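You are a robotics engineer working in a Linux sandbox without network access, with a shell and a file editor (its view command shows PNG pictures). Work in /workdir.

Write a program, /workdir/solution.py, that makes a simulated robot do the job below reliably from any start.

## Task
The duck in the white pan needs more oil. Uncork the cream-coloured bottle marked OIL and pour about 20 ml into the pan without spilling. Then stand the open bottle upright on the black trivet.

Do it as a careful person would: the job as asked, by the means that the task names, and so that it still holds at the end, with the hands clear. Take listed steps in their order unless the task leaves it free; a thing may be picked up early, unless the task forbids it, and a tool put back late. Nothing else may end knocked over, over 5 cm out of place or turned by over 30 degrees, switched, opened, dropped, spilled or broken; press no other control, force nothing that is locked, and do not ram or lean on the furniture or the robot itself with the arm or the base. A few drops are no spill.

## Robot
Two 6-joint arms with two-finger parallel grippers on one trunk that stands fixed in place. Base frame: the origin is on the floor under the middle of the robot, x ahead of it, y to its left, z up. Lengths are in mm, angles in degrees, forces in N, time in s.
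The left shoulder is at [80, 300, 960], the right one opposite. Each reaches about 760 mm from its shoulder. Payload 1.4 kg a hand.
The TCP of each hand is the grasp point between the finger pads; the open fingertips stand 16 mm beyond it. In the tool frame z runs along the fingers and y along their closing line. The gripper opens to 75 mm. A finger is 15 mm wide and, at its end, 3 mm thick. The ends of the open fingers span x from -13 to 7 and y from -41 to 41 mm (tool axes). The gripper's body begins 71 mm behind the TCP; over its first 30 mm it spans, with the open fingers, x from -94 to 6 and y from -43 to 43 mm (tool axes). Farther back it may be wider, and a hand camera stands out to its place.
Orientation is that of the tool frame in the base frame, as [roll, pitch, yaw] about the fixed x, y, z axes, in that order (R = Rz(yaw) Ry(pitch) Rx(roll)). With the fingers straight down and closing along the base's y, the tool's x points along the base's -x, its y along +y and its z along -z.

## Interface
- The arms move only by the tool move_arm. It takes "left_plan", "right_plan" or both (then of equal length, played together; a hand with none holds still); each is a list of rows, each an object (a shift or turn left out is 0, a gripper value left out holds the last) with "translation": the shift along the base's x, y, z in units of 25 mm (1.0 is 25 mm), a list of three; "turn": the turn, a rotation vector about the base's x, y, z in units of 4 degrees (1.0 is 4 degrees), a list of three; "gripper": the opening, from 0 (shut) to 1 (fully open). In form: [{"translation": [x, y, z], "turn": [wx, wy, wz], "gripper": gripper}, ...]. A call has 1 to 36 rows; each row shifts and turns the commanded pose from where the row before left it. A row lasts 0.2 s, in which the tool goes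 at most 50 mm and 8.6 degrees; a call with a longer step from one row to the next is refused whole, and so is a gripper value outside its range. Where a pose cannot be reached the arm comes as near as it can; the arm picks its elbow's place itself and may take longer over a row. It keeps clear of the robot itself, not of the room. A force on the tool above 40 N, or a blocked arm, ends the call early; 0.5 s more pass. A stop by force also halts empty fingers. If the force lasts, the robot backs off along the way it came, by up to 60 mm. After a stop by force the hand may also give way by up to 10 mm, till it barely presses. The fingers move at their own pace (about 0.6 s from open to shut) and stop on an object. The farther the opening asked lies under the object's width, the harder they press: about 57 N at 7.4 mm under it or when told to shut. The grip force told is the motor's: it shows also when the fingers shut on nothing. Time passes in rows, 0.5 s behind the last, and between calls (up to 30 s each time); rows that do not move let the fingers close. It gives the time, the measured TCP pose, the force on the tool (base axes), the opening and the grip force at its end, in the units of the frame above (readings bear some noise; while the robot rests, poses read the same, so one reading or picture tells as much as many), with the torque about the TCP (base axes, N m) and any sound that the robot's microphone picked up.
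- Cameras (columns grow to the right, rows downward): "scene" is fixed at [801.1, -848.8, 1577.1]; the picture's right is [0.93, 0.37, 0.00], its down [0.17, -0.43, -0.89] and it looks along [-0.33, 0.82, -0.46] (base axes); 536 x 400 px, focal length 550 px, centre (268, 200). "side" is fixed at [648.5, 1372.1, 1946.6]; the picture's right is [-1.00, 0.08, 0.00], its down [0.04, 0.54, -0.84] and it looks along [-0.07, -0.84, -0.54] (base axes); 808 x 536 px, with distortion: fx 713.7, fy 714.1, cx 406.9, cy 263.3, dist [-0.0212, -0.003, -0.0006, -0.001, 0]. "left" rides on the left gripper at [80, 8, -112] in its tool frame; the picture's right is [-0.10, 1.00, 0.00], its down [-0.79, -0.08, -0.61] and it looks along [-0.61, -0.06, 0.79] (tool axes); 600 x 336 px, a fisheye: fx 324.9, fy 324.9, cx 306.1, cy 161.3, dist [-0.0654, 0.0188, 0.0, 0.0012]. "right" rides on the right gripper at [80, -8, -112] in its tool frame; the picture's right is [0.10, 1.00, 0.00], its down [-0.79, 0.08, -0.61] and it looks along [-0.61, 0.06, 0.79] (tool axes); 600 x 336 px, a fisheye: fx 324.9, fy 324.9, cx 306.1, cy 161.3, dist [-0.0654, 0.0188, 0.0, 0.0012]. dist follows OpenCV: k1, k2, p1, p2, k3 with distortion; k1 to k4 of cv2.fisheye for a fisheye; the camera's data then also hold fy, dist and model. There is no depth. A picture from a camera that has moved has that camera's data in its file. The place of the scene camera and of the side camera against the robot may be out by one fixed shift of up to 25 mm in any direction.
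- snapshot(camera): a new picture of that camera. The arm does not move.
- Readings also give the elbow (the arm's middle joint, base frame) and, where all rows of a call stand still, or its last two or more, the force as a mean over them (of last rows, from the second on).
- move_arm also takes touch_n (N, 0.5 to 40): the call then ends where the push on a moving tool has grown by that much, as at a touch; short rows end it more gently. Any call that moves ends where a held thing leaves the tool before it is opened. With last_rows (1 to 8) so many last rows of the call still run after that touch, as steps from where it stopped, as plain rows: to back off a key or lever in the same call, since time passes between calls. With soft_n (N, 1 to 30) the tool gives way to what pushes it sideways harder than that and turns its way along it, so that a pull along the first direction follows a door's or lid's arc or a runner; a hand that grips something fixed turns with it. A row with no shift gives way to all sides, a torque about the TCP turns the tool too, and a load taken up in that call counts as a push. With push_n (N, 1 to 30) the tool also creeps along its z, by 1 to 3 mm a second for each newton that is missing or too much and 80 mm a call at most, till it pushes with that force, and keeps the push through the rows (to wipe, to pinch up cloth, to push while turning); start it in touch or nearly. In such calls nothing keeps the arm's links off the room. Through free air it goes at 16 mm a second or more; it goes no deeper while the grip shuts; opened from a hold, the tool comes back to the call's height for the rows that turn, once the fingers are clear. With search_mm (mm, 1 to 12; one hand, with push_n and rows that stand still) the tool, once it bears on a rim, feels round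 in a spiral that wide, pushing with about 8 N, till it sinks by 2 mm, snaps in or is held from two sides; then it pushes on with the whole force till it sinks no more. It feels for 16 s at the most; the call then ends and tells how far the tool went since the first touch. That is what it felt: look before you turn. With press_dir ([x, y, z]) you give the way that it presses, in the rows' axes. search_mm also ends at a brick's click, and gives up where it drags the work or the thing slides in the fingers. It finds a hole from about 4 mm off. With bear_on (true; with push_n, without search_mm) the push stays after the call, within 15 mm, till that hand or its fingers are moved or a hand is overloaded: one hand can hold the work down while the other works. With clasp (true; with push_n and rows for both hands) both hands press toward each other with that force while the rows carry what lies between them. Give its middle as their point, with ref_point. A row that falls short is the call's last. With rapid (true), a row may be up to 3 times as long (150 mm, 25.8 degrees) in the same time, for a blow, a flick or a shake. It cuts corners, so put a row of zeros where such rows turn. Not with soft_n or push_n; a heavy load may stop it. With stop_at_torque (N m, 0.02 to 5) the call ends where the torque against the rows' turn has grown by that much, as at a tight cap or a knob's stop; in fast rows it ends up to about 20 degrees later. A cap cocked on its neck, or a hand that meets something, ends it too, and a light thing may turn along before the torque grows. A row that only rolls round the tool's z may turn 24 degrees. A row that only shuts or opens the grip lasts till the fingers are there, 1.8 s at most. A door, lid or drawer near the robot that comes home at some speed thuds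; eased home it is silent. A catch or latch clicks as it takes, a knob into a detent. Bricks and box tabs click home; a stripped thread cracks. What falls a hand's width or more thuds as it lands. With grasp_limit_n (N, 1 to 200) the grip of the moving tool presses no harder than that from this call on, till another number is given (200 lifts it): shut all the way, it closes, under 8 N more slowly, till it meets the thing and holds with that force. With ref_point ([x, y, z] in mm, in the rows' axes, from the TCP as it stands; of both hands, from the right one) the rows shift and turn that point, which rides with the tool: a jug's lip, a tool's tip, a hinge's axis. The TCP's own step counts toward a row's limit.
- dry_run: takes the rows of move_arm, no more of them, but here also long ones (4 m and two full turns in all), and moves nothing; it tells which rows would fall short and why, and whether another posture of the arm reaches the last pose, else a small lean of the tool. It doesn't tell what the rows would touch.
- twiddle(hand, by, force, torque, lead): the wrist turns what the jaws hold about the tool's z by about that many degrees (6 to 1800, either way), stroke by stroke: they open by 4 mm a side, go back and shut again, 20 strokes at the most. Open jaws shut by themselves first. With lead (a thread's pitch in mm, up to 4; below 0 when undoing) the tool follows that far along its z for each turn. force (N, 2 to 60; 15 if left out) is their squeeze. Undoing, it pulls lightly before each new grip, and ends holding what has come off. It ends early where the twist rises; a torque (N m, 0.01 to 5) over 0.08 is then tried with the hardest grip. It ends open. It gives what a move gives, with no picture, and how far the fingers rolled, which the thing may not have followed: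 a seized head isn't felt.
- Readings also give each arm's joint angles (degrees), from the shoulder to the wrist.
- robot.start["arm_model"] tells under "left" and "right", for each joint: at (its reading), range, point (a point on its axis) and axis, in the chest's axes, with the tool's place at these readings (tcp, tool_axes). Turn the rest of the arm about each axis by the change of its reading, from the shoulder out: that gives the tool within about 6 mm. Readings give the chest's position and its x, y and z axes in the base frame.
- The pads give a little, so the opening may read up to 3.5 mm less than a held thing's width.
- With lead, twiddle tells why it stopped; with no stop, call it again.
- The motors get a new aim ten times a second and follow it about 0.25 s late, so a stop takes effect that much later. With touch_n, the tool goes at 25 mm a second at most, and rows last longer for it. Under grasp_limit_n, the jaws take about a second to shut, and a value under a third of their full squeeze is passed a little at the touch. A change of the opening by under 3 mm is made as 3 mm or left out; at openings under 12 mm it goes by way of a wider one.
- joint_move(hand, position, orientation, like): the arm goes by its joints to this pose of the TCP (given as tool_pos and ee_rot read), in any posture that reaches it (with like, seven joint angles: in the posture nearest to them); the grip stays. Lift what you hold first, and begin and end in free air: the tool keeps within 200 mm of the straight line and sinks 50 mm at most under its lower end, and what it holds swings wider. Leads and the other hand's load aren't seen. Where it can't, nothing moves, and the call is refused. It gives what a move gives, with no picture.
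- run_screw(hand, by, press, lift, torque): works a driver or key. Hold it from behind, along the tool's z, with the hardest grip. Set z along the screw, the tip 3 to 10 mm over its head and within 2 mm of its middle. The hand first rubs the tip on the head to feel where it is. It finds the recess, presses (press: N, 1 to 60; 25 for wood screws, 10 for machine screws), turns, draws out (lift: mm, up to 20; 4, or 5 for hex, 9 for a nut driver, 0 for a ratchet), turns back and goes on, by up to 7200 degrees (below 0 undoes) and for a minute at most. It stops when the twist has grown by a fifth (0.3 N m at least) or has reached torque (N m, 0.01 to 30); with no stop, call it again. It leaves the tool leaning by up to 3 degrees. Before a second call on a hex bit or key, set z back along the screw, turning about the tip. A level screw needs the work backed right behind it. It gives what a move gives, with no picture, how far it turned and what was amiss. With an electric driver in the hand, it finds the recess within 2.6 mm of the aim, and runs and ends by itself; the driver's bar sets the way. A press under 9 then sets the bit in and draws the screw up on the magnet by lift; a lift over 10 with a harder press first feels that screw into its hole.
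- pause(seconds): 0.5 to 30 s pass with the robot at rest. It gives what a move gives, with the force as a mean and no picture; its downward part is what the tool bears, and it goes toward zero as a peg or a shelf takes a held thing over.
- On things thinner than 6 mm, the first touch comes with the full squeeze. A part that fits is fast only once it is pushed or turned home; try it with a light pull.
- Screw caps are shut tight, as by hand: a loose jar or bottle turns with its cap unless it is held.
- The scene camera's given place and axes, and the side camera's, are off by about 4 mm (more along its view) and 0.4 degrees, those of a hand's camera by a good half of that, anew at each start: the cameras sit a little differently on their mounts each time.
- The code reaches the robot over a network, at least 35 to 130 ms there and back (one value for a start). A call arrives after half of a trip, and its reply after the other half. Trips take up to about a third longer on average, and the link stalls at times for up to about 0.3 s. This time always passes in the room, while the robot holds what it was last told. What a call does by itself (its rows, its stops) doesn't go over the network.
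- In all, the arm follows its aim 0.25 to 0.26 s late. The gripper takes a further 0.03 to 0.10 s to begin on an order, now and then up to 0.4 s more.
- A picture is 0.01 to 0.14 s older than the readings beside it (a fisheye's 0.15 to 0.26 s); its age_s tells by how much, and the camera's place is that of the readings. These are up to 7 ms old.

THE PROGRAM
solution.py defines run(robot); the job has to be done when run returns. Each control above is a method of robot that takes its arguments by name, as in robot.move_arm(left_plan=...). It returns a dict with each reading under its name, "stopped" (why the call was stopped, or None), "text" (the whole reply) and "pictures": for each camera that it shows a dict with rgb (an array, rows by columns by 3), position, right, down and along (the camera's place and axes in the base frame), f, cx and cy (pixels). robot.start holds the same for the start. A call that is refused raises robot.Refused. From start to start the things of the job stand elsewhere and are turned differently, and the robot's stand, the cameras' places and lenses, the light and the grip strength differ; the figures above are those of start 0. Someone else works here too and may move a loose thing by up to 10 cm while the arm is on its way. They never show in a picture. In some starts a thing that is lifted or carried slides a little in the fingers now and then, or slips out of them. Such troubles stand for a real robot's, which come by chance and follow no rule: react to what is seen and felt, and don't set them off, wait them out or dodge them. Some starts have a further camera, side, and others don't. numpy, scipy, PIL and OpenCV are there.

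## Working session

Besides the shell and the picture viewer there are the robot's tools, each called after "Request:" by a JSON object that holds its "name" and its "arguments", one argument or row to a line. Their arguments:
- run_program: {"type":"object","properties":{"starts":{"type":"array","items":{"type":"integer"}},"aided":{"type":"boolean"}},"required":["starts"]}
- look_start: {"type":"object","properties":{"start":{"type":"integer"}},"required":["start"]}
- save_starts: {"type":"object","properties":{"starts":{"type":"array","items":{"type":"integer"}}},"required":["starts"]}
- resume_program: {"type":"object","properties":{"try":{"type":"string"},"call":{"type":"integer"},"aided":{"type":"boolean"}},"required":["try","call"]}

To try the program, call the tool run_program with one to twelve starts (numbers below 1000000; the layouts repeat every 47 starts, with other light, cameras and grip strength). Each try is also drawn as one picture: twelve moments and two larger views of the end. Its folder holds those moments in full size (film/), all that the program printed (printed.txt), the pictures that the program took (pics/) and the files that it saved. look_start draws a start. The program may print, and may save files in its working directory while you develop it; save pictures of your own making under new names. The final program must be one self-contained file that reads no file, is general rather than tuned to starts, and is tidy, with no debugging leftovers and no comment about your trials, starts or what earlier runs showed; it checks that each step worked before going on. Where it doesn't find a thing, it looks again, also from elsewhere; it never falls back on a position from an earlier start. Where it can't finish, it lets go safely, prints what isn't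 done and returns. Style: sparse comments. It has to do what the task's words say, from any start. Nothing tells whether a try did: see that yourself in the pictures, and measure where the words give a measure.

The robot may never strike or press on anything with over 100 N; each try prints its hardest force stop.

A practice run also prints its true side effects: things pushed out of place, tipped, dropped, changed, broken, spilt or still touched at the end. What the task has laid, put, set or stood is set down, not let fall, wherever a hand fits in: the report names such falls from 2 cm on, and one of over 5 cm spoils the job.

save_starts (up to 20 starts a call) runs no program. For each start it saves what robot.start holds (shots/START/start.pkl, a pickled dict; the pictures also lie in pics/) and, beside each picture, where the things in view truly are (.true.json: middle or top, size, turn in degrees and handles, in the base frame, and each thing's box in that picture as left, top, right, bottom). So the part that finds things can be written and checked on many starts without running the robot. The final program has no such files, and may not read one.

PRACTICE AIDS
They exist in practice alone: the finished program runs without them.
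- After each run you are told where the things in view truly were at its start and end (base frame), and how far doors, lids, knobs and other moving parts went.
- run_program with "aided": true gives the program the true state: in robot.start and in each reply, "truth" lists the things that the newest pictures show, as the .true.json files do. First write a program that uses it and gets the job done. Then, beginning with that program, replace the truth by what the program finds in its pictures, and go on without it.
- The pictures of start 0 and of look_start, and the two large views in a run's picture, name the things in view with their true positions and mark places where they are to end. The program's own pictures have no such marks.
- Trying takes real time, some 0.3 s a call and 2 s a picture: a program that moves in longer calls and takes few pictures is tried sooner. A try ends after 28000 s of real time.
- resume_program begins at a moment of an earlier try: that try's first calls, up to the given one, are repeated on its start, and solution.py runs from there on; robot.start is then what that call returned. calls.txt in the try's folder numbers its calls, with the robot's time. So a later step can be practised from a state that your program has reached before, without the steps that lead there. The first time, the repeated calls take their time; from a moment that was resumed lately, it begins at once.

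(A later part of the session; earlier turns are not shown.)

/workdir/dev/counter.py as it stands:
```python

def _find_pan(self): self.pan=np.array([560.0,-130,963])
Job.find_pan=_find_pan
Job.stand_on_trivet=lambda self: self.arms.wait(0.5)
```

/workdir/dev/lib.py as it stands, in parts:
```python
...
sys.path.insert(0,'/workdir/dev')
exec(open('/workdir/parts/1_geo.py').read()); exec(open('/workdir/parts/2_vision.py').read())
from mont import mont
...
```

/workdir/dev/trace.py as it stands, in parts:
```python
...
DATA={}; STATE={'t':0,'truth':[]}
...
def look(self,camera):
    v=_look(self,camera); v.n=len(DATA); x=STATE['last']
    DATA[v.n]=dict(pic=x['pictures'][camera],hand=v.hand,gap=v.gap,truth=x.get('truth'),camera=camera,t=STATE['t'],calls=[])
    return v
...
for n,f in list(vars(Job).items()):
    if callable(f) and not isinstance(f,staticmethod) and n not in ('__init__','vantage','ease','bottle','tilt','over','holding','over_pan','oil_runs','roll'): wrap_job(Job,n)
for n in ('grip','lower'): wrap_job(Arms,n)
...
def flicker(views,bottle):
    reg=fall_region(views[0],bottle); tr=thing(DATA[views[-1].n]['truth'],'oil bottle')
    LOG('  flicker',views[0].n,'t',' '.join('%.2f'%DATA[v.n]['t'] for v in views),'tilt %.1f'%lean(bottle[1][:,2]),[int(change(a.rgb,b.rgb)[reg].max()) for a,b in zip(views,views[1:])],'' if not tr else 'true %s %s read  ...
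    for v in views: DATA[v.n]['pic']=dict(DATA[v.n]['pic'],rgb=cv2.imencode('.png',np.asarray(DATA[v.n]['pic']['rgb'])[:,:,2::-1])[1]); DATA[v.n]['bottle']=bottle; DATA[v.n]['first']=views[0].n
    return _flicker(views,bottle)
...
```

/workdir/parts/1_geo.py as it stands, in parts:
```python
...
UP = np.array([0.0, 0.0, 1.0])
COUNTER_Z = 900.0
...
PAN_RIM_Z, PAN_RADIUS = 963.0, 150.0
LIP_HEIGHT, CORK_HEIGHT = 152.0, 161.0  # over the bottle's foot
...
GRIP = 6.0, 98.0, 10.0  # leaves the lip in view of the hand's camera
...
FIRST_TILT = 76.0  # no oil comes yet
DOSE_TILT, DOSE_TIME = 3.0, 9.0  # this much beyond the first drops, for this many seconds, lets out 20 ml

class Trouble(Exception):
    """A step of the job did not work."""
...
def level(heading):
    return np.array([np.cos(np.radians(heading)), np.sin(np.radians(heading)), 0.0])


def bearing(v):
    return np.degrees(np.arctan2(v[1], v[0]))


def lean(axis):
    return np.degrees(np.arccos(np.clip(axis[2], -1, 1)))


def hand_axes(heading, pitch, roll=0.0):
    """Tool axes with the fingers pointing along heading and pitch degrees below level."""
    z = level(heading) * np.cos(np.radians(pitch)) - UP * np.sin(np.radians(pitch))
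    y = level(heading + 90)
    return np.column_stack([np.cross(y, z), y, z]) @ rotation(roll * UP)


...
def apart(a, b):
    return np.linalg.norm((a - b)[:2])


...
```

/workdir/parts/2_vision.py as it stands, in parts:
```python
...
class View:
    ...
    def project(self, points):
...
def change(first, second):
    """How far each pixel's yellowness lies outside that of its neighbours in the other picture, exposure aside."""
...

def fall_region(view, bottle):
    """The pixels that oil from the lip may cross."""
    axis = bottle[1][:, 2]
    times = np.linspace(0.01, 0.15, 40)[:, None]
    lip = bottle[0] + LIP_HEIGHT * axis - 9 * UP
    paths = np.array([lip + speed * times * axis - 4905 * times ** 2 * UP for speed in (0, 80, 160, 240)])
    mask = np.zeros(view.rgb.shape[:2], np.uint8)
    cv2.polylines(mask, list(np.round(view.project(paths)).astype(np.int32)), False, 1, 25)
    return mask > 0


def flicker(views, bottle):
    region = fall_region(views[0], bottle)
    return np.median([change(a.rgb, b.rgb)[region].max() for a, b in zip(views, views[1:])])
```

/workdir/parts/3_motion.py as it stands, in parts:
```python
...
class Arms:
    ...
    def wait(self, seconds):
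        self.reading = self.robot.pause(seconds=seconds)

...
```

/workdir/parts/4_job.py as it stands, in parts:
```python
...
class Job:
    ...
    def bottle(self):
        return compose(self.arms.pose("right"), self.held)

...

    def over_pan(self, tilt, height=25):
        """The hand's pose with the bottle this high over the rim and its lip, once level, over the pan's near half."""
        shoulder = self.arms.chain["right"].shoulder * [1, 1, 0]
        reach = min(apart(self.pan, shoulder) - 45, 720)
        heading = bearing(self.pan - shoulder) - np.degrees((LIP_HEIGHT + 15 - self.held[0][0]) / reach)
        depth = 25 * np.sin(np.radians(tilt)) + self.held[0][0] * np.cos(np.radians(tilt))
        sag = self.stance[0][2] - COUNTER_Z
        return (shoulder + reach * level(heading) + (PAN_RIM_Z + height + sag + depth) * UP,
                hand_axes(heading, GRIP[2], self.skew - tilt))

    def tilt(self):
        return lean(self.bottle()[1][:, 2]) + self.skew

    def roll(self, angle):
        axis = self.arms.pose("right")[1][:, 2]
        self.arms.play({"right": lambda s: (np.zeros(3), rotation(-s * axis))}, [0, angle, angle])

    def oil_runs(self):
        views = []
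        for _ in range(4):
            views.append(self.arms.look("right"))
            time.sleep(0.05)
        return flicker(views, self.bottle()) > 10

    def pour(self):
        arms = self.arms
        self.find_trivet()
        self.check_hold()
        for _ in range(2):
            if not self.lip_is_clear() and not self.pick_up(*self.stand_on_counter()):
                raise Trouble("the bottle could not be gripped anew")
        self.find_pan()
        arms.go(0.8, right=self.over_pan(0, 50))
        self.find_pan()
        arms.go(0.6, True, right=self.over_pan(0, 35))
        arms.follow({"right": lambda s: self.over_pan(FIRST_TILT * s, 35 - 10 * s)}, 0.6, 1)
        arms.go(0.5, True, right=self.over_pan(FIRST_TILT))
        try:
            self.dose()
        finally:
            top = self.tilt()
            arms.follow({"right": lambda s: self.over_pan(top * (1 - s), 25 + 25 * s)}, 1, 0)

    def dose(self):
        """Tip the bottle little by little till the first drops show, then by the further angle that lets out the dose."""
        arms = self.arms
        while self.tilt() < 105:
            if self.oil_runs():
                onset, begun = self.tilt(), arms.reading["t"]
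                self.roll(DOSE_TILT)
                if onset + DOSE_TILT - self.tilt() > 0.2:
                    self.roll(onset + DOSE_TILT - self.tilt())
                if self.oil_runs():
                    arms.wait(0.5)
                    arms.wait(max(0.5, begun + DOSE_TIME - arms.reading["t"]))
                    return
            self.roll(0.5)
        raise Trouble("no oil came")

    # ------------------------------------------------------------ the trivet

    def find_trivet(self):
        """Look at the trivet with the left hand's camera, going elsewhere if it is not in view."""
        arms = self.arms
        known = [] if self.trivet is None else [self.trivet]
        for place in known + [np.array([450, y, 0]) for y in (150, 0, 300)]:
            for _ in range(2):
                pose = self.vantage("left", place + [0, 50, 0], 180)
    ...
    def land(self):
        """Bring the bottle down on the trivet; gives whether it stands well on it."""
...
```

```bash
cd /workdir; python - <<'E'
p='/workdir/parts/2_vision.py'; s=open(p).read()
a=s.index('def fall_region')
s=s[:a]+'''def fall_region(view, bottle):
    """The pixels in which oil from the lip may fall and land."""
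    axis, times = bottle[1][:, 2], np.linspace(0.01, 0.15, 40)[:, None]
    lip = bottle[0] + LIP_HEIGHT * axis - 9 * UP
    falls = np.array([lip + speed * times * axis - 4905 * times ** 2 * UP for speed in (0, 80, 160, 240)])
    puddle = np.array([lip - 106 * UP + 45 * level(angle) for angle in range(0, 360, 30)])
    mask = np.zeros(view.rgb.shape[:2], np.uint8)
    cv2.polylines(mask, list(np.round(view.project(falls)).astype(np.int32)), False, 1, 25)
    cv2.fillPoly(mask, [np.round(view.project(puddle)).astype(np.int32)], 1)
    return mask > 0


def flicker(views, bottle):
    """How much is stirring under the lip in pictures taken at rest."""
    region = fall_region(views[0], bottle)
    return np.median([change(a.rgb, b.rgb)[region].max() for a, b in zip(views, views[1:])])


'''
open(p,'w').write(s)
p='/workdir/parts/4_job.py'; s=open(p).read()
a=s.index('    def over_pan'); b=s.index('    def tilt(')
s=s[:a]+'''    def over_pan(self, tilt, height=25):
        """The hand's pose with the bottle this high over the rim and its lip, once level, over the pan's near half."""
        depth = 25 * np.sin(np.radians(tilt)) + self.held[0][0] * np.cos(np.radians(tilt))
        z = PAN_RIM_Z + height + depth + self.stance[0][2] - COUNTER_Z
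        shoulder = self.arms.chain["right"].shoulder * [1, 1, 0]
        reach = min(apart(self.pan, shoulder) - 45, 720 - 0.45 * max(z - 1035, 0))
        heading = bearing(self.pan - shoulder) - np.degrees((LIP_HEIGHT + 15 - self.held[0][0]) / reach)
        return shoulder + reach * level(heading) + z * UP, hand_axes(heading, GRIP[2], self.skew - tilt)

'''+s[b:]
a=s.index('    def oil_runs'); b=s.index('    def pour(')
s=s[:a]+'''    def watch(self):
        views = []
        for _ in range(5):
            views.append(self.arms.look("right"))
            time.sleep(0.05)
        return flicker(views, self.bottle())

'''+s[b:]
a=s.index('    def dose'); b=s.index('    # ------------------------------------------------------------ the trivet')
s=s[:a]+'''    def dose(self):
        """Tip the bottle little by little till the first drops show, then by the further angle that lets out the dose."""
        arms, stirs, before = self.arms, [0.0], self.tilt()
        while self.tilt() < 105:
            stir, quiet = self.watch(), max(2.2, np.median(stirs))
            if stir > 4 * quiet:
                onset = np.interp(stirs[-1] / quiet, [1.5, 2.5], [self.tilt(), before])
                self.roll(onset + DOSE_TILT - self.tilt())
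                begun = arms.reading["t"]
                if onset + DOSE_TILT - self.tilt() > 0.2:
                    self.roll(onset + DOSE_TILT - self.tilt())
                if self.watch() > 3 * quiet:
                    arms.wait(0.5)
                    arms.wait(max(0.5, begun + DOSE_TIME - arms.reading["t"]))
                    return
            stirs.append(stir)
            before = self.tilt()
            self.roll(0.5)
        raise Trouble("no oil came")

'''+s[b:]
open(p,'w').write(s)
p='/workdir/parts/1_geo.py'; s=open(p).read()
s=s.replace('DOSE_TILT, DOSE_TIME = 3.0, 9.0','DOSE_TILT, DOSE_TIME = 2.8, 7.0')
open(p,'w').write(s)
p='/workdir/dev/trace.py'; s=open(p).read()
s=s.replace("'oil_runs'","'watch'").replace("'tilt %.1f'%lean(bottle[1][:,2])","'tilt %.1f'%lean(bottle[1][:,2])").replace("' '.join('%.2f'%DATA[v.n]['t'] for v in views)","''")
open(p,'w').write(s)
E
cat >> dev/counter.py <<'E'
FIRST_TILT=81.0
E
cat > dev/pour.sh <<'E'
#!/bin/bash
for d in /workdir/runs/$1; do echo $(basename $d) gap $(grep "right .* gap" $d/log.txt | grep -v "gap 7" | tail -1 | sed 's/.*gap \([0-9.]*\).*/\1/') n $(grep -c flicker $d/log.txt) $(grep flicker $d/log.txt | tail -${2:-5} | sed 's/^ *\([0-9.]*\) .*flicker \([0-9]*\).* tilt \([0-9.]*\) \(\[[0-9, ]*\]\)\( true \[.*\] \([0-9]*\) read\)\?.*/\2@\3\4\6/' | tr -d ' '); done
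E
chmod +x dev/pour.sh; ./build.sh dev/trace.py dev/counter.py
```

```text
(no output)
```

Request:
{"name": "run_program", "arguments": {
  "starts": [1,3,8,13,14,15],
  "aided": true
}}

```text
start 1: the program ran to its end; ended at 130 s after 186 calls; force stops 0; side effects: spilled 16 ml or g; oil is still touched; something was spilt; picture: runs/033_start1/film.png
truly, at the start (base frame, mm): oil bottle middle [414.0, -125.0, 976.0], turned -96.0 degrees; shallow casserole pan middle [770.0, -110.0, 934.0], turned -90.0 degrees; trivet top [418.0, 130.0, 918.0], turned 164.0 degrees; trivet middle [418.0, 130.0, 909.0], turned 164.0 degrees; cork stopper middle [414.0, -125.0, 1055.0], turned -96.0 degrees; top drawer unit drawer middle [640.0, 350.0, 777.0], slid to 0.0 (shut 0.0, open 635.0); steel mixing bowl middle [715.0, 400.0, 950.0], turned -90.0 degrees; slotted turner middle [758.0, 217.0, 916.0], turned -2.0 degrees; hob power key middle [624.0, 10.0, 905.0], slid to -0.0 (shut 0.0, open 2.0)
truly, at the end (base frame, mm): oil bottle middle [540.0, -209.0, 1094.0], turned -84.0 degrees; shallow casserole pan middle [770.0, -110.0, 934.0], turned -90.0 degrees; trivet top [418.0, 130.0, 918.0], turned 164.0 degrees; middle zone key middle [624.0, -195.0, 905.0], slid to -0.0 (shut 0.0, open 2.0); right zone key middle [624.0, -250.0, 905.0], slid to -0.0 (shut 0.0, open 2.0); left zone key middle [624.0, -140.0, 905.0], slid to -0.0 (shut 0.0, open 2.0); duck piece middle [680.0, -190.0, 921.0], turned -90.0 degrees; duck piece middle [665.0, -136.0, 921.0], turned -90.0 degrees; duck piece middle [704.0, -208.0, 924.0], turned -90.0 degrees; duck piece middle [690.0, -154.0, 923.0], turned -90.0 degrees; duck piece middle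 [704.0, -170.0, 920.0], turned -90.0 degrees; plus key middle [624.0, -75.0, 905.0], slid to -0.0 (shut 0.0, open 2.0); duck piece middle [685.0, -107.0, 919.0], turned -90.0 degrees; duck piece middle [709.0, -123.0, 918.0], turned -90.0 degrees; duck piece middle [728.0, -194.0, 922.0], turned -90.0 degrees; duck piece middle [668.0, -46.0, 924.0], turned -90.0 degrees
truly, parts that move: top drawer unit drawer slides from 0 (shut) to 635 (open) mm: 0 at the start, 0 to 0 on the way, 0 at the end; hob power key slides from 0 (shut) to 2 (open) mm: -0 at the start, -0 to -0 on the way, -0 at the end; middle zone key slides from 0 (shut) to 2 (open) mm: -0 at the start, -0 to -0 on the way, -0 at the end; left zone key slides from 0 (shut) to 2 (open) mm: -0 at the start, -0 to -0 on the way, -0 at the end; right zone key slides from 0 (shut) to 2 (open) mm: -0 at the start, -0 to -0 on the way, -0 at the end; plus key slides from 0 (shut) to 2 (open) mm: -0 at the start, -0 to -0 on the way, -0 at the end; minus key slides from 0 (shut) to 2 (open) mm: -0 at the start, -0 to -0 on the way, -0 at the end

start 3: the program ran to its end; ended at 157 s after 186 calls; force stops 0; side effects: spilled 19 ml or g; oil is still touched; something was spilt; picture: runs/033_start3/film.png
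truly, at the start (base frame, mm): oil bottle middle [480.0, -133.0, 976.0], turned 20.0 degrees; shallow casserole pan middle [770.0, -60.0, 934.0], turned -90.0 degrees; trivet top [421.0, 147.0, 918.0], turned -53.0 degrees; trivet middle [421.0, 147.0, 909.0], turned -53.0 degrees; cork stopper middle [480.0, -133.0, 1055.0], turned 20.0 degrees; top drawer unit drawer middle [640.0, 400.0, 777.0], slid to 0.0 (shut 0.0, open 635.0); slotted turner middle [758.0, 267.0, 916.0], turned -2.0 degrees; steel mixing bowl middle [715.0, 450.0, 950.0], turned -90.0 degrees
truly, at the end (base frame, mm): oil bottle middle [535.0, -213.0, 1096.0], turned 7.0 degrees; shallow casserole pan middle [770.0, -60.0, 934.0], turned -90.0 degrees; trivet top [421.0, 147.0, 918.0], turned -53.0 degrees; right zone key middle [624.0, -200.0, 905.0], slid to -0.0 (shut 0.0, open 2.0); middle zone key middle [624.0, -145.0, 905.0], slid to -0.0 (shut 0.0, open 2.0); duck piece middle [680.0, -140.0, 921.0], turned -90.0 degrees; left zone key middle [624.0, -90.0, 905.0], slid to -0.0 (shut 0.0, open 2.0); duck piece middle [704.0, -158.0, 924.0], turned -90.0 degrees; duck piece middle [665.0, -86.0, 921.0], turned -90.0 degrees; duck piece middle [690.0, -104.0, 923.0], turned -90.0 degrees; duck piece middle [704.0, -120.0, 920.0], turned -90.0 degrees; trivet middle [421.0, 147.0, 909.0], turned -53.0 degrees; duck piece middle [728.0, -144.0, 922.0], turned -90.0 degrees; cork stopper middle [439.0, 345.0, 913.0], turned -173.0 degrees; duck piece middle [685.0, -57.0, 919.0], turned -90.0 degrees; plus key middle [624.0, -25.0, 905.0], slid to -0.0 (shut 0.0, open 2.0)
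truly, parts that move: top drawer unit drawer slides from 0 (shut) to 635 (open) mm: 0 at the start, 0 to 0 on the way, 0 at the end; right zone key slides from 0 (shut) to 2 (open) mm: -0 at the start, -0 to -0 on the way, -0 at the end; middle zone key slides from 0 (shut) to 2 (open) mm: -0 at the start, -0 to -0 on the way, -0 at the end; left zone key slides from 0 (shut) to 2 (open) mm: -0 at the start, -0 to -0 on the way, -0 at the end; plus key slides from 0 (shut) to 2 (open) mm: -0 at the start, -0 to -0 on the way, -0 at the end; minus key slides from 0 (shut) to 2 (open) mm: -0 at the start, -0 to -0 on the way, -0 at the end; hob power key slides from 0 (shut) to 2 (open) mm: -0 at the start, -0 to -0 on the way, -0 at the end

start 8: the program ran to its end; ended at 143 s after 177 calls; force stops 0; side effects: spilled 22 ml or g; oil is still touched; something was spilt; picture: runs/033_start8/film.png
truly, at the start (base frame, mm): oil bottle middle [489.0, -33.0, 976.0], turned -16.0 degrees; shallow casserole pan middle [770.0, 40.0, 934.0], turned -90.0 degrees; trivet top [444.0, 206.0, 918.0], turned 116.0 degrees; trivet middle [444.0, 206.0, 909.0], turned 116.0 degrees; hob power key middle [624.0, 160.0, 905.0], slid to -0.0 (shut 0.0, open 2.0); cork stopper middle [489.0, -33.0, 1055.0], turned -16.0 degrees; minus key middle [624.0, 115.0, 905.0], slid to -0.0 (shut 0.0, open 2.0); plus key middle [624.0, 75.0, 905.0], slid to -0.0 (shut 0.0, open 2.0); duck piece middle [668.0, 104.0, 924.0], turned -90.0 degrees; duck piece middle [698.0, 143.0, 924.0], turned -90.0 degrees; slotted turner middle [758.0, 367.0, 916.0], turned -2.0 degrees; duck piece middle [691.0, 106.0, 920.0], turned -90.0 degrees; left zone key middle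 [624.0, 10.0, 905.0], slid to -0.0 (shut 0.0, open 2.0)
truly, at the end (base frame, mm): oil bottle middle [542.0, -212.0, 1090.0], turned -82.0 degrees; shallow casserole pan middle [770.0, 40.0, 934.0], turned -90.0 degrees; trivet top [444.0, 206.0, 918.0], turned 116.0 degrees; right zone key middle [624.0, -100.0, 905.0], slid to -0.0 (shut 0.0, open 2.0); middle zone key middle [624.0, -45.0, 905.0], slid to -0.0 (shut 0.0, open 2.0); trivet middle [444.0, 206.0, 909.0], turned 116.0 degrees; duck piece middle [704.0, -58.0, 924.0], turned -90.0 degrees; duck piece middle [680.0, -40.0, 921.0], turned -90.0 degrees; spoon rest middle [743.0, -175.0, 915.0], turned -89.0 degrees; duck piece middle [720.0, -68.0, 921.0], turned -90.0 degrees; left zone key middle [624.0, 10.0, 905.0], slid to -0.0 (shut 0.0, open 2.0); cork stopper middle [462.0, 417.0, 913.0], turned 111.0 degrees; duck piece middle [704.0, -20.0, 920.0], turned -90.0 degrees; duck piece middle [728.0, -44.0, 922.0], turned -90.0 degrees; duck piece middle [690.0, -4.0, 923.0], turned -90.0 degrees; duck piece middle [665.0, 14.0, 921.0], turned -90.0 degrees
truly, parts that move: hob power key slides from 0 (shut) to 2 (open) mm: -0 at the start, -0 to -0 on the way, -0 at the end; minus key slides from 0 (shut) to 2 (open) mm: -0 at the start, -0 to -0 on the way, -0 at the end; plus key slides from 0 (shut) to 2 (open) mm: -0 at the start, -0 to -0 on the way, -0 at the end; left zone key slides from 0 (shut) to 2 (open) mm: -0 at the start, -0 to -0 on the way, -0 at the end; right zone key slides from 0 (shut) to 2 (open) mm: -0 at the start, -0 to -0 on the way, -0 at the end; middle zone key slides from 0 (shut) to 2 (open) mm: -0 at the start, -0 to -0 on the way, -0 at the end; top pan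 drawer unit pan drawer slides from 0 (shut) to 635 (open) mm: 0 at the start, 0 to 0 on the way, 0 at the end; top drawer unit drawer slides from 0 (shut) to 635 (open) mm: 0 at the start, 0 to 0 on the way, 0 at the end

start 13: the program ran to its end; ended at 138 s after 145 calls; force stops 0; side effects: spilled 20 ml or g; oil is still touched; something was spilt; picture: runs/033_start13/film.png
truly, at the start (base frame, mm): oil bottle middle [420.0, -153.0, 976.0], turned 134.0 degrees; shallow casserole pan middle [770.0, -160.0, 934.0], turned -90.0 degrees; trivet top [429.0, 84.0, 918.0], turned -65.0 degrees; trivet middle [429.0, 84.0, 909.0], turned -65.0 degrees; cork stopper middle [420.0, -153.0, 1055.0], turned 134.0 degrees; steel mixing bowl middle [715.0, 350.0, 950.0], turned -90.0 degrees; top drawer unit drawer middle [640.0, 300.0, 777.0], slid to 0.0 (shut 0.0, open 635.0); right zone key middle [624.0, -300.0, 905.0], slid to -0.0 (shut 0.0, open 2.0)
truly, at the end (base frame, mm): oil bottle middle [542.0, -214.0, 1087.0], turned 95.0 degrees; shallow casserole pan middle [770.0, -160.0, 934.0], turned -90.0 degrees; trivet top [429.0, 84.0, 918.0], turned -65.0 degrees; left zone key middle [624.0, -190.0, 905.0], slid to -0.0 (shut 0.0, open 2.0); middle zone key middle [624.0, -245.0, 905.0], slid to -0.0 (shut 0.0, open 2.0); duck piece middle [665.0, -186.0, 921.0], turned -90.0 degrees; duck piece middle [680.0, -240.0, 921.0], turned -90.0 degrees; plus key middle [624.0, -125.0, 905.0], slid to -0.0 (shut 0.0, open 2.0); right zone key middle [624.0, -300.0, 905.0], slid to -0.0 (shut 0.0, open 2.0); duck piece middle [690.0, -204.0, 923.0], turned -90.0 degrees; duck piece middle [685.0, -157.0, 919.0], turned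 -90.0 degrees; duck piece middle [704.0, -258.0, 924.0], turned -90.0 degrees; duck piece middle [704.0, -220.0, 920.0], turned -90.0 degrees; duck piece middle [668.0, -96.0, 924.0], turned -90.0 degrees; minus key middle [624.0, -85.0, 905.0], slid to -0.0 (shut 0.0, open 2.0); duck piece middle [709.0, -173.0, 918.0], turned -90.0 degrees
truly, parts that move: top drawer unit drawer slides from 0 (shut) to 635 (open) mm: 0 at the start, 0 to 0 on the way, 0 at the end; right zone key slides from 0 (shut) to 2 (open) mm: -0 at the start, -0 to -0 on the way, -0 at the end; left zone key slides from 0 (shut) to 2 (open) mm: -0 at the start, -0 to -0 on the way, -0 at the end; middle zone key slides from 0 (shut) to 2 (open) mm: -0 at the start, -0 to -0 on the way, -0 at the end; plus key slides from 0 (shut) to 2 (open) mm: -0 at the start, -0 to -0 on the way, -0 at the end; minus key slides from 0 (shut) to 2 (open) mm: -0 at the start, -0 to -0 on the way, -0 at the end; hob power key slides from 0 (shut) to 2 (open) mm: -0 at the start, -0 to -0 on the way, -0 at the end

start 14: the program ran to its end; ended at 143 s after 150 calls; force stops 0; side effects: spilled 18 ml or g; oil is still touched; something was spilt; picture: runs/033_start14/film.png
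truly, at the start (base frame, mm): oil bottle middle [543.0, -238.0, 976.0], turned -144.0 degrees; shallow casserole pan middle [770.0, -160.0, 934.0], turned -90.0 degrees; trivet top [429.0, 104.0, 918.0], turned 174.0 degrees; trivet middle [429.0, 104.0, 909.0], turned 174.0 degrees; cork stopper middle [543.0, -238.0, 1055.0], turned -144.0 degrees; steel mixing bowl middle [715.0, 350.0, 950.0], turned -90.0 degrees; top drawer unit drawer middle [640.0, 300.0, 777.0], slid to 0.0 (shut 0.0, open 635.0); right zone key middle [624.0, -300.0, 905.0], slid to -0.0 (shut 0.0, open 2.0)
truly, at the end (base frame, mm): oil bottle middle [545.0, -219.0, 1082.0], turned -174.0 degrees; shallow casserole pan middle [770.0, -160.0, 934.0], turned -90.0 degrees; trivet top [429.0, 104.0, 918.0], turned 174.0 degrees; left zone key middle [624.0, -190.0, 905.0], slid to -0.0 (shut 0.0, open 2.0); middle zone key middle [624.0, -245.0, 905.0], slid to -0.0 (shut 0.0, open 2.0); duck piece middle [665.0, -186.0, 921.0], turned -90.0 degrees; right zone key middle [624.0, -300.0, 905.0], slid to -0.0 (shut 0.0, open 2.0); duck piece middle [680.0, -240.0, 921.0], turned -90.0 degrees; plus key middle [624.0, -125.0, 905.0], slid to -0.0 (shut 0.0, open 2.0); duck piece middle [690.0, -204.0, 923.0], turned -90.0 degrees; duck piece middle [685.0, -157.0, 919.0], turned -90.0 degrees; duck piece middle [704.0, -258.0, 924.0], turned -90.0 degrees; duck piece middle [704.0, -220.0, 920.0], turned -90.0 degrees; duck piece middle [668.0, -96.0, 924.0], turned -90.0 degrees; minus key middle [624.0, -85.0, 905.0], slid to -0.0 (shut 0.0, open 2.0); duck piece middle [709.0, -173.0, 918.0], turned -90.0 degrees
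truly, parts that move: top drawer unit drawer slides from 0 (shut) to 635 (open) mm: 0 at the start, 0 to 0 on the way, 0 at the end; right zone key slides from 0 (shut) to 2 (open) mm: -0 at the start, -0 to -0 on the way, -0 at the end; middle zone key slides from 0 (shut) to 2 (open) mm: -0 at the start, -0 to -0 on the way, -0 at the end; left zone key slides from 0 (shut) to 2 (open) mm: -0 at the start, -0 to -0 on the way, -0 at the end; plus key slides from 0 (shut) to 2 (open) mm: -0 at the start, -0 to -0 on the way, -0 at the end; minus key slides from 0 (shut) to 2 (open) mm: -0 at the start, -0 to -0 on the way, -0 at the end; hob power key slides from 0 (shut) to 2 (open) mm: -0 at the start, -0 to -0 on the way, -0 at the end

start 15: the program ran to its end; ended at 134 s after 105 calls; force stops 0; side effects: none; picture: runs/033_start15/film.png
truly, at the start (base frame, mm): oil bottle middle [439.0, -269.0, 976.0], turned 136.0 degrees; shallow casserole pan middle [820.0, -210.0, 934.0], turned -90.0 degrees; trivet top [453.0, -52.0, 918.0], turned -6.0 degrees; cork stopper middle [439.0, -269.0, 1055.0], turned 136.0 degrees; trivet middle [453.0, -52.0, 909.0], turned -6.0 degrees; right zone key middle [674.0, -350.0, 905.0], slid to -0.0 (shut 0.0, open 2.0); middle zone key middle [674.0, -295.0, 905.0], slid to -0.0 (shut 0.0, open 2.0); top drawer unit drawer middle [690.0, 250.0, 777.0], slid to 0.0 (shut 0.0, open 635.0); left zone key middle [674.0, -240.0, 905.0], slid to -0.0 (shut 0.0, open 2.0); top pan drawer unit pan drawer middle [689.0, -450.0, 776.0], slid to 0.0 (shut 0.0, open 635.0); plus key middle [674.0, -175.0, 905.0], slid to -0.0 (shut 0.0, open 2.0); duck piece middle [715.0, -236.0, 921.0], turned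 -90.0 degrees; duck piece middle [730.0, -290.0, 921.0], turned -90.0 degrees; minus key middle [674.0, -135.0, 905.0], slid to -0.0 (shut 0.0, open 2.0)
truly, at the end (base frame, mm): oil bottle middle [443.0, -266.0, 976.0], turned 98.0 degrees; shallow casserole pan middle [820.0, -210.0, 934.0], turned -90.0 degrees; trivet top [453.0, -52.0, 918.0], turned -6.0 degrees; cork stopper middle [470.0, 133.0, 913.0], turned -111.0 degrees; trivet middle [453.0, -52.0, 909.0], turned -6.0 degrees; middle zone key middle [674.0, -295.0, 905.0], slid to -0.0 (shut 0.0, open 2.0); right zone key middle [674.0, -350.0, 905.0], slid to -0.0 (shut 0.0, open 2.0); plus key middle [674.0, -175.0, 905.0], slid to -0.0 (shut 0.0, open 2.0); minus key middle [674.0, -135.0, 905.0], slid to -0.0 (shut 0.0, open 2.0); duck piece middle [715.0, -236.0, 921.0], turned -90.0 degrees; hob power key middle [674.0, -90.0, 905.0], slid to -0.0 (shut 0.0, open 2.0); duck piece middle [730.0, -290.0, 921.0], turned -90.0 degrees
truly, parts that move: right zone key slides from 0 (shut) to 2 (open) mm: -0 at the start, -0 to -0 on the way, -0 at the end; middle zone key slides from 0 (shut) to 2 (open) mm: -0 at the start, -0 to -0 on the way, -0 at the end; top drawer unit drawer slides from 0 (shut) to 635 (open) mm: 0 at the start, 0 to 0 on the way, 0 at the end; left zone key slides from 0 (shut) to 2 (open) mm: -0 at the start, -0 to -0 on the way, -0 at the end; top pan drawer unit pan drawer slides from 0 (shut) to 635 (open) mm: 0 at the start, 0 to 0 on the way, 0 at the end; plus key slides from 0 (shut) to 2 (open) mm: -0 at the start, -0 to -0 on the way, -0 at the end; minus key slides from 0 (shut) to 2 (open) mm: -0 at the start, -0 to -0 on the way, -0 at the end; hob power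 key slides from 0 (shut) to 2 (open) mm: -0 at the start, -0 to -0 on the way, -0 at the end
Not done: pour the oil, stand the bottle on the trivet (the bottle could not be gripped anew).
```

```bash
cd /workdir; ls; ls runs | tail -20; cat build.sh; wc -l parts/*; cat parts/1_geo.py
```

```text
build.sh
dev
parts
pics
runs
shots
solution.py
start0
026_start4
027_start5
028_start4
029_start4
030_start10
030_start4
031_start1
031_start2
031_start3
031_start5
032_start0
032_start11
032_start6
032_start7
033_start1
033_start13
033_start14
033_start15
033_start3
033_start8
#!/bin/bash
cd /workdir; cat parts/*.py "$@" > solution.py; python -c "exec(open('solution.py').read())"
  151 parts/1_geo.py
  334 parts/2_vision.py
   95 parts/3_motion.py
  414 parts/4_job.py
  994 total
"""Uncork the oil bottle, pour about 20 ml into the pan, stand the bottle on the trivet.

Lengths are in mm and angles in degrees, in the base frame. A pose is (position, rotation matrix).
"""
import time
from contextlib import suppress
from functools import cached_property
from itertools import product

import cv2
import numpy as np
from scipy.ndimage import gaussian_filter, maximum_filter
from scipy.spatial.transform import Rotation

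UP = np.array([0.0, 0.0, 1.0])
COUNTER_Z = 900.0
TRIVET_Z, TRIVET_RADIUS = 918.0, 90.0
PAN_RIM_Z, PAN_RADIUS = 963.0, 150.0
LIP_HEIGHT, CORK_HEIGHT = 152.0, 161.0  # over the bottle's foot
BOTTLE_WEIGHT = 3.0  # N
# Grips on the standing bottle: (TCP short of its axis, TCP over its foot, pitch of the fingers).
GRIP = 6.0, 98.0, 10.0  # leaves the lip in view of the hand's camera
PINCH = 7.0, 170.0, 42.0  # on the cork, clear of the lip and of the other hand
OVER, BEFORE, NEAR = (90, 205, 40), (62, 158, 30), (30, 122, 16)  # the way to GRIP
FIRST_TILT = 76.0  # no oil comes yet
DOSE_TILT, DOSE_TIME = 2.8, 7.0  # this much beyond the first drops, for this many seconds, lets out 20 ml


class Trouble(Exception):
    """A step of the job did not work."""


class Stopped(Trouble):
    """A move ended early."""


# ---------------------------------------------------------------- geometry

def unit(v):
    return v / (np.linalg.norm(v, axis=-1, keepdims=True) + 1e-12)


def rotation(vector):
    return Rotation.from_rotvec(vector, degrees=True).as_matrix()


def rotvec(matrix):
    return Rotation.from_matrix(matrix).as_rotvec(degrees=True)


def level(heading):
    return np.array([np.cos(np.radians(heading)), np.sin(np.radians(heading)), 0.0])


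def bearing(v):
    return np.degrees(np.arctan2(v[1], v[0]))


def lean(axis):
    return np.degrees(np.arccos(np.clip(axis[2], -1, 1)))


def hand_axes(heading, pitch, roll=0.0):
    """Tool axes with the fingers pointing along heading and pitch degrees below level."""
    z = level(heading) * np.cos(np.radians(pitch)) - UP * np.sin(np.radians(pitch))
    y = level(heading + 90)
    return np.column_stack([np.cross(y, z), y, z]) @ rotation(roll * UP)


def hold(back, height, pitch, heading=0.0):
    """The hand's pose in the frame of a standing thing."""
    return height * UP - back * level(heading), hand_axes(heading, pitch)


def compose(outer, inner):
    return outer[0] + outer[1] @ inner[0], outer[1] @ inner[1]


def inverse(pose):
    return -pose[1].T @ pose[0], pose[1].T


def approach(bottle, heading, stage):
    """The hand's pose at a stage of its way to the bottle, square to the face that is nearest to heading."""
    return compose(bottle, hold(*stage, 90 * round(bearing(level(heading) @ bottle[1]) / 90)))


def difference(start, end):
    return end[0] - start[0], rotvec(end[1] @ start[1].T)


def apart(a, b):
    return np.linalg.norm((a - b)[:2])


class Chain:
    """Kinematics of one arm."""

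    JOINTS = [0, 1, 3, 4, 5, 6]
    STIFFNESS = np.array([80.0, 80.0, 80.0, 10.0, 10.0, 10.0])  # N m / rad

    def __init__(self, start, hand):
        model, chest = start["arm_model"][hand], np.array(start["chest position"])
        self.zero = np.array(model["at"])[self.JOINTS]
        self.limits = np.array(model["range"])[self.JOINTS]
        self.points = np.array(model["point"])[self.JOINTS] + chest
        self.axes = unit(np.array(model["axis"])[self.JOINTS])
        self.tool = (np.array(model["tcp"]) + chest,
                     Rotation.from_matrix(np.array(model["tool_axes"]).T).as_matrix())
        self.shoulder = self.points[0]

    def forward(self, q):
        """The tool pose and the Jacobian (shift rows, then turn rows, per radian)."""
        link, points, axes = (np.zeros(3), np.eye(3)), [], []
        for point, axis, angle in zip(self.points, self.axes, q - self.zero):
            points.append(link[0] + link[1] @ point)
            axes.append(link[1] @ axis)
            turn = rotation(axis * angle)
            link = compose(link, (point - turn @ point, turn))
        tool = compose(link, self.tool)
        return tool, np.vstack([np.cross(axes, tool[0] - points).T, np.transpose(axes)])

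    def solve(self, pose):
        """Joint angles for a pose, or None."""
        q, scale = np.array([0.0, 20, 110, 0, 90, 0]), np.array([1, 1, 1, 200, 200, 200.0])
        for _ in range(30):
            (p, axes), jacobian = self.forward(q)
            error = scale * np.r_[pose[0] - p, np.radians(rotvec(pose[1] @ axes.T))]
            if np.linalg.norm(error) < 0.5:
                return q
            jacobian = scale[:, None] * jacobian
            step = np.degrees(np.linalg.solve(jacobian.T @ jacobian + 25 * np.eye(6), jacobian.T @ error))
            q = np.clip(q + step * min(1, 20 / np.abs(step).max()), *self.limits.T)
        return None

    def margin(self, *poses):
        """Degrees left to the nearest joint limit, straight elbow or folded wrist; below 0 if out of reach."""
        least = 90.0
        for pose in poses:
            q = self.solve(pose)
            if q is None:
                return -1.0
            least = min(least, *(q - self.limits[:, 0]), *(self.limits[:, 1] - q), q[2] - 32, 80 - abs(q[4] - 90))
        return least

    def strain(self, q, force):
        """As a function of n, the command with which the soft joints put out n times this force at the TCP."""
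        give = np.degrees(self.forward(q)[1][:3].T @ force / 1000 / self.STIFFNESS)
        return lambda n: self.forward(q + n * give)[0]
```

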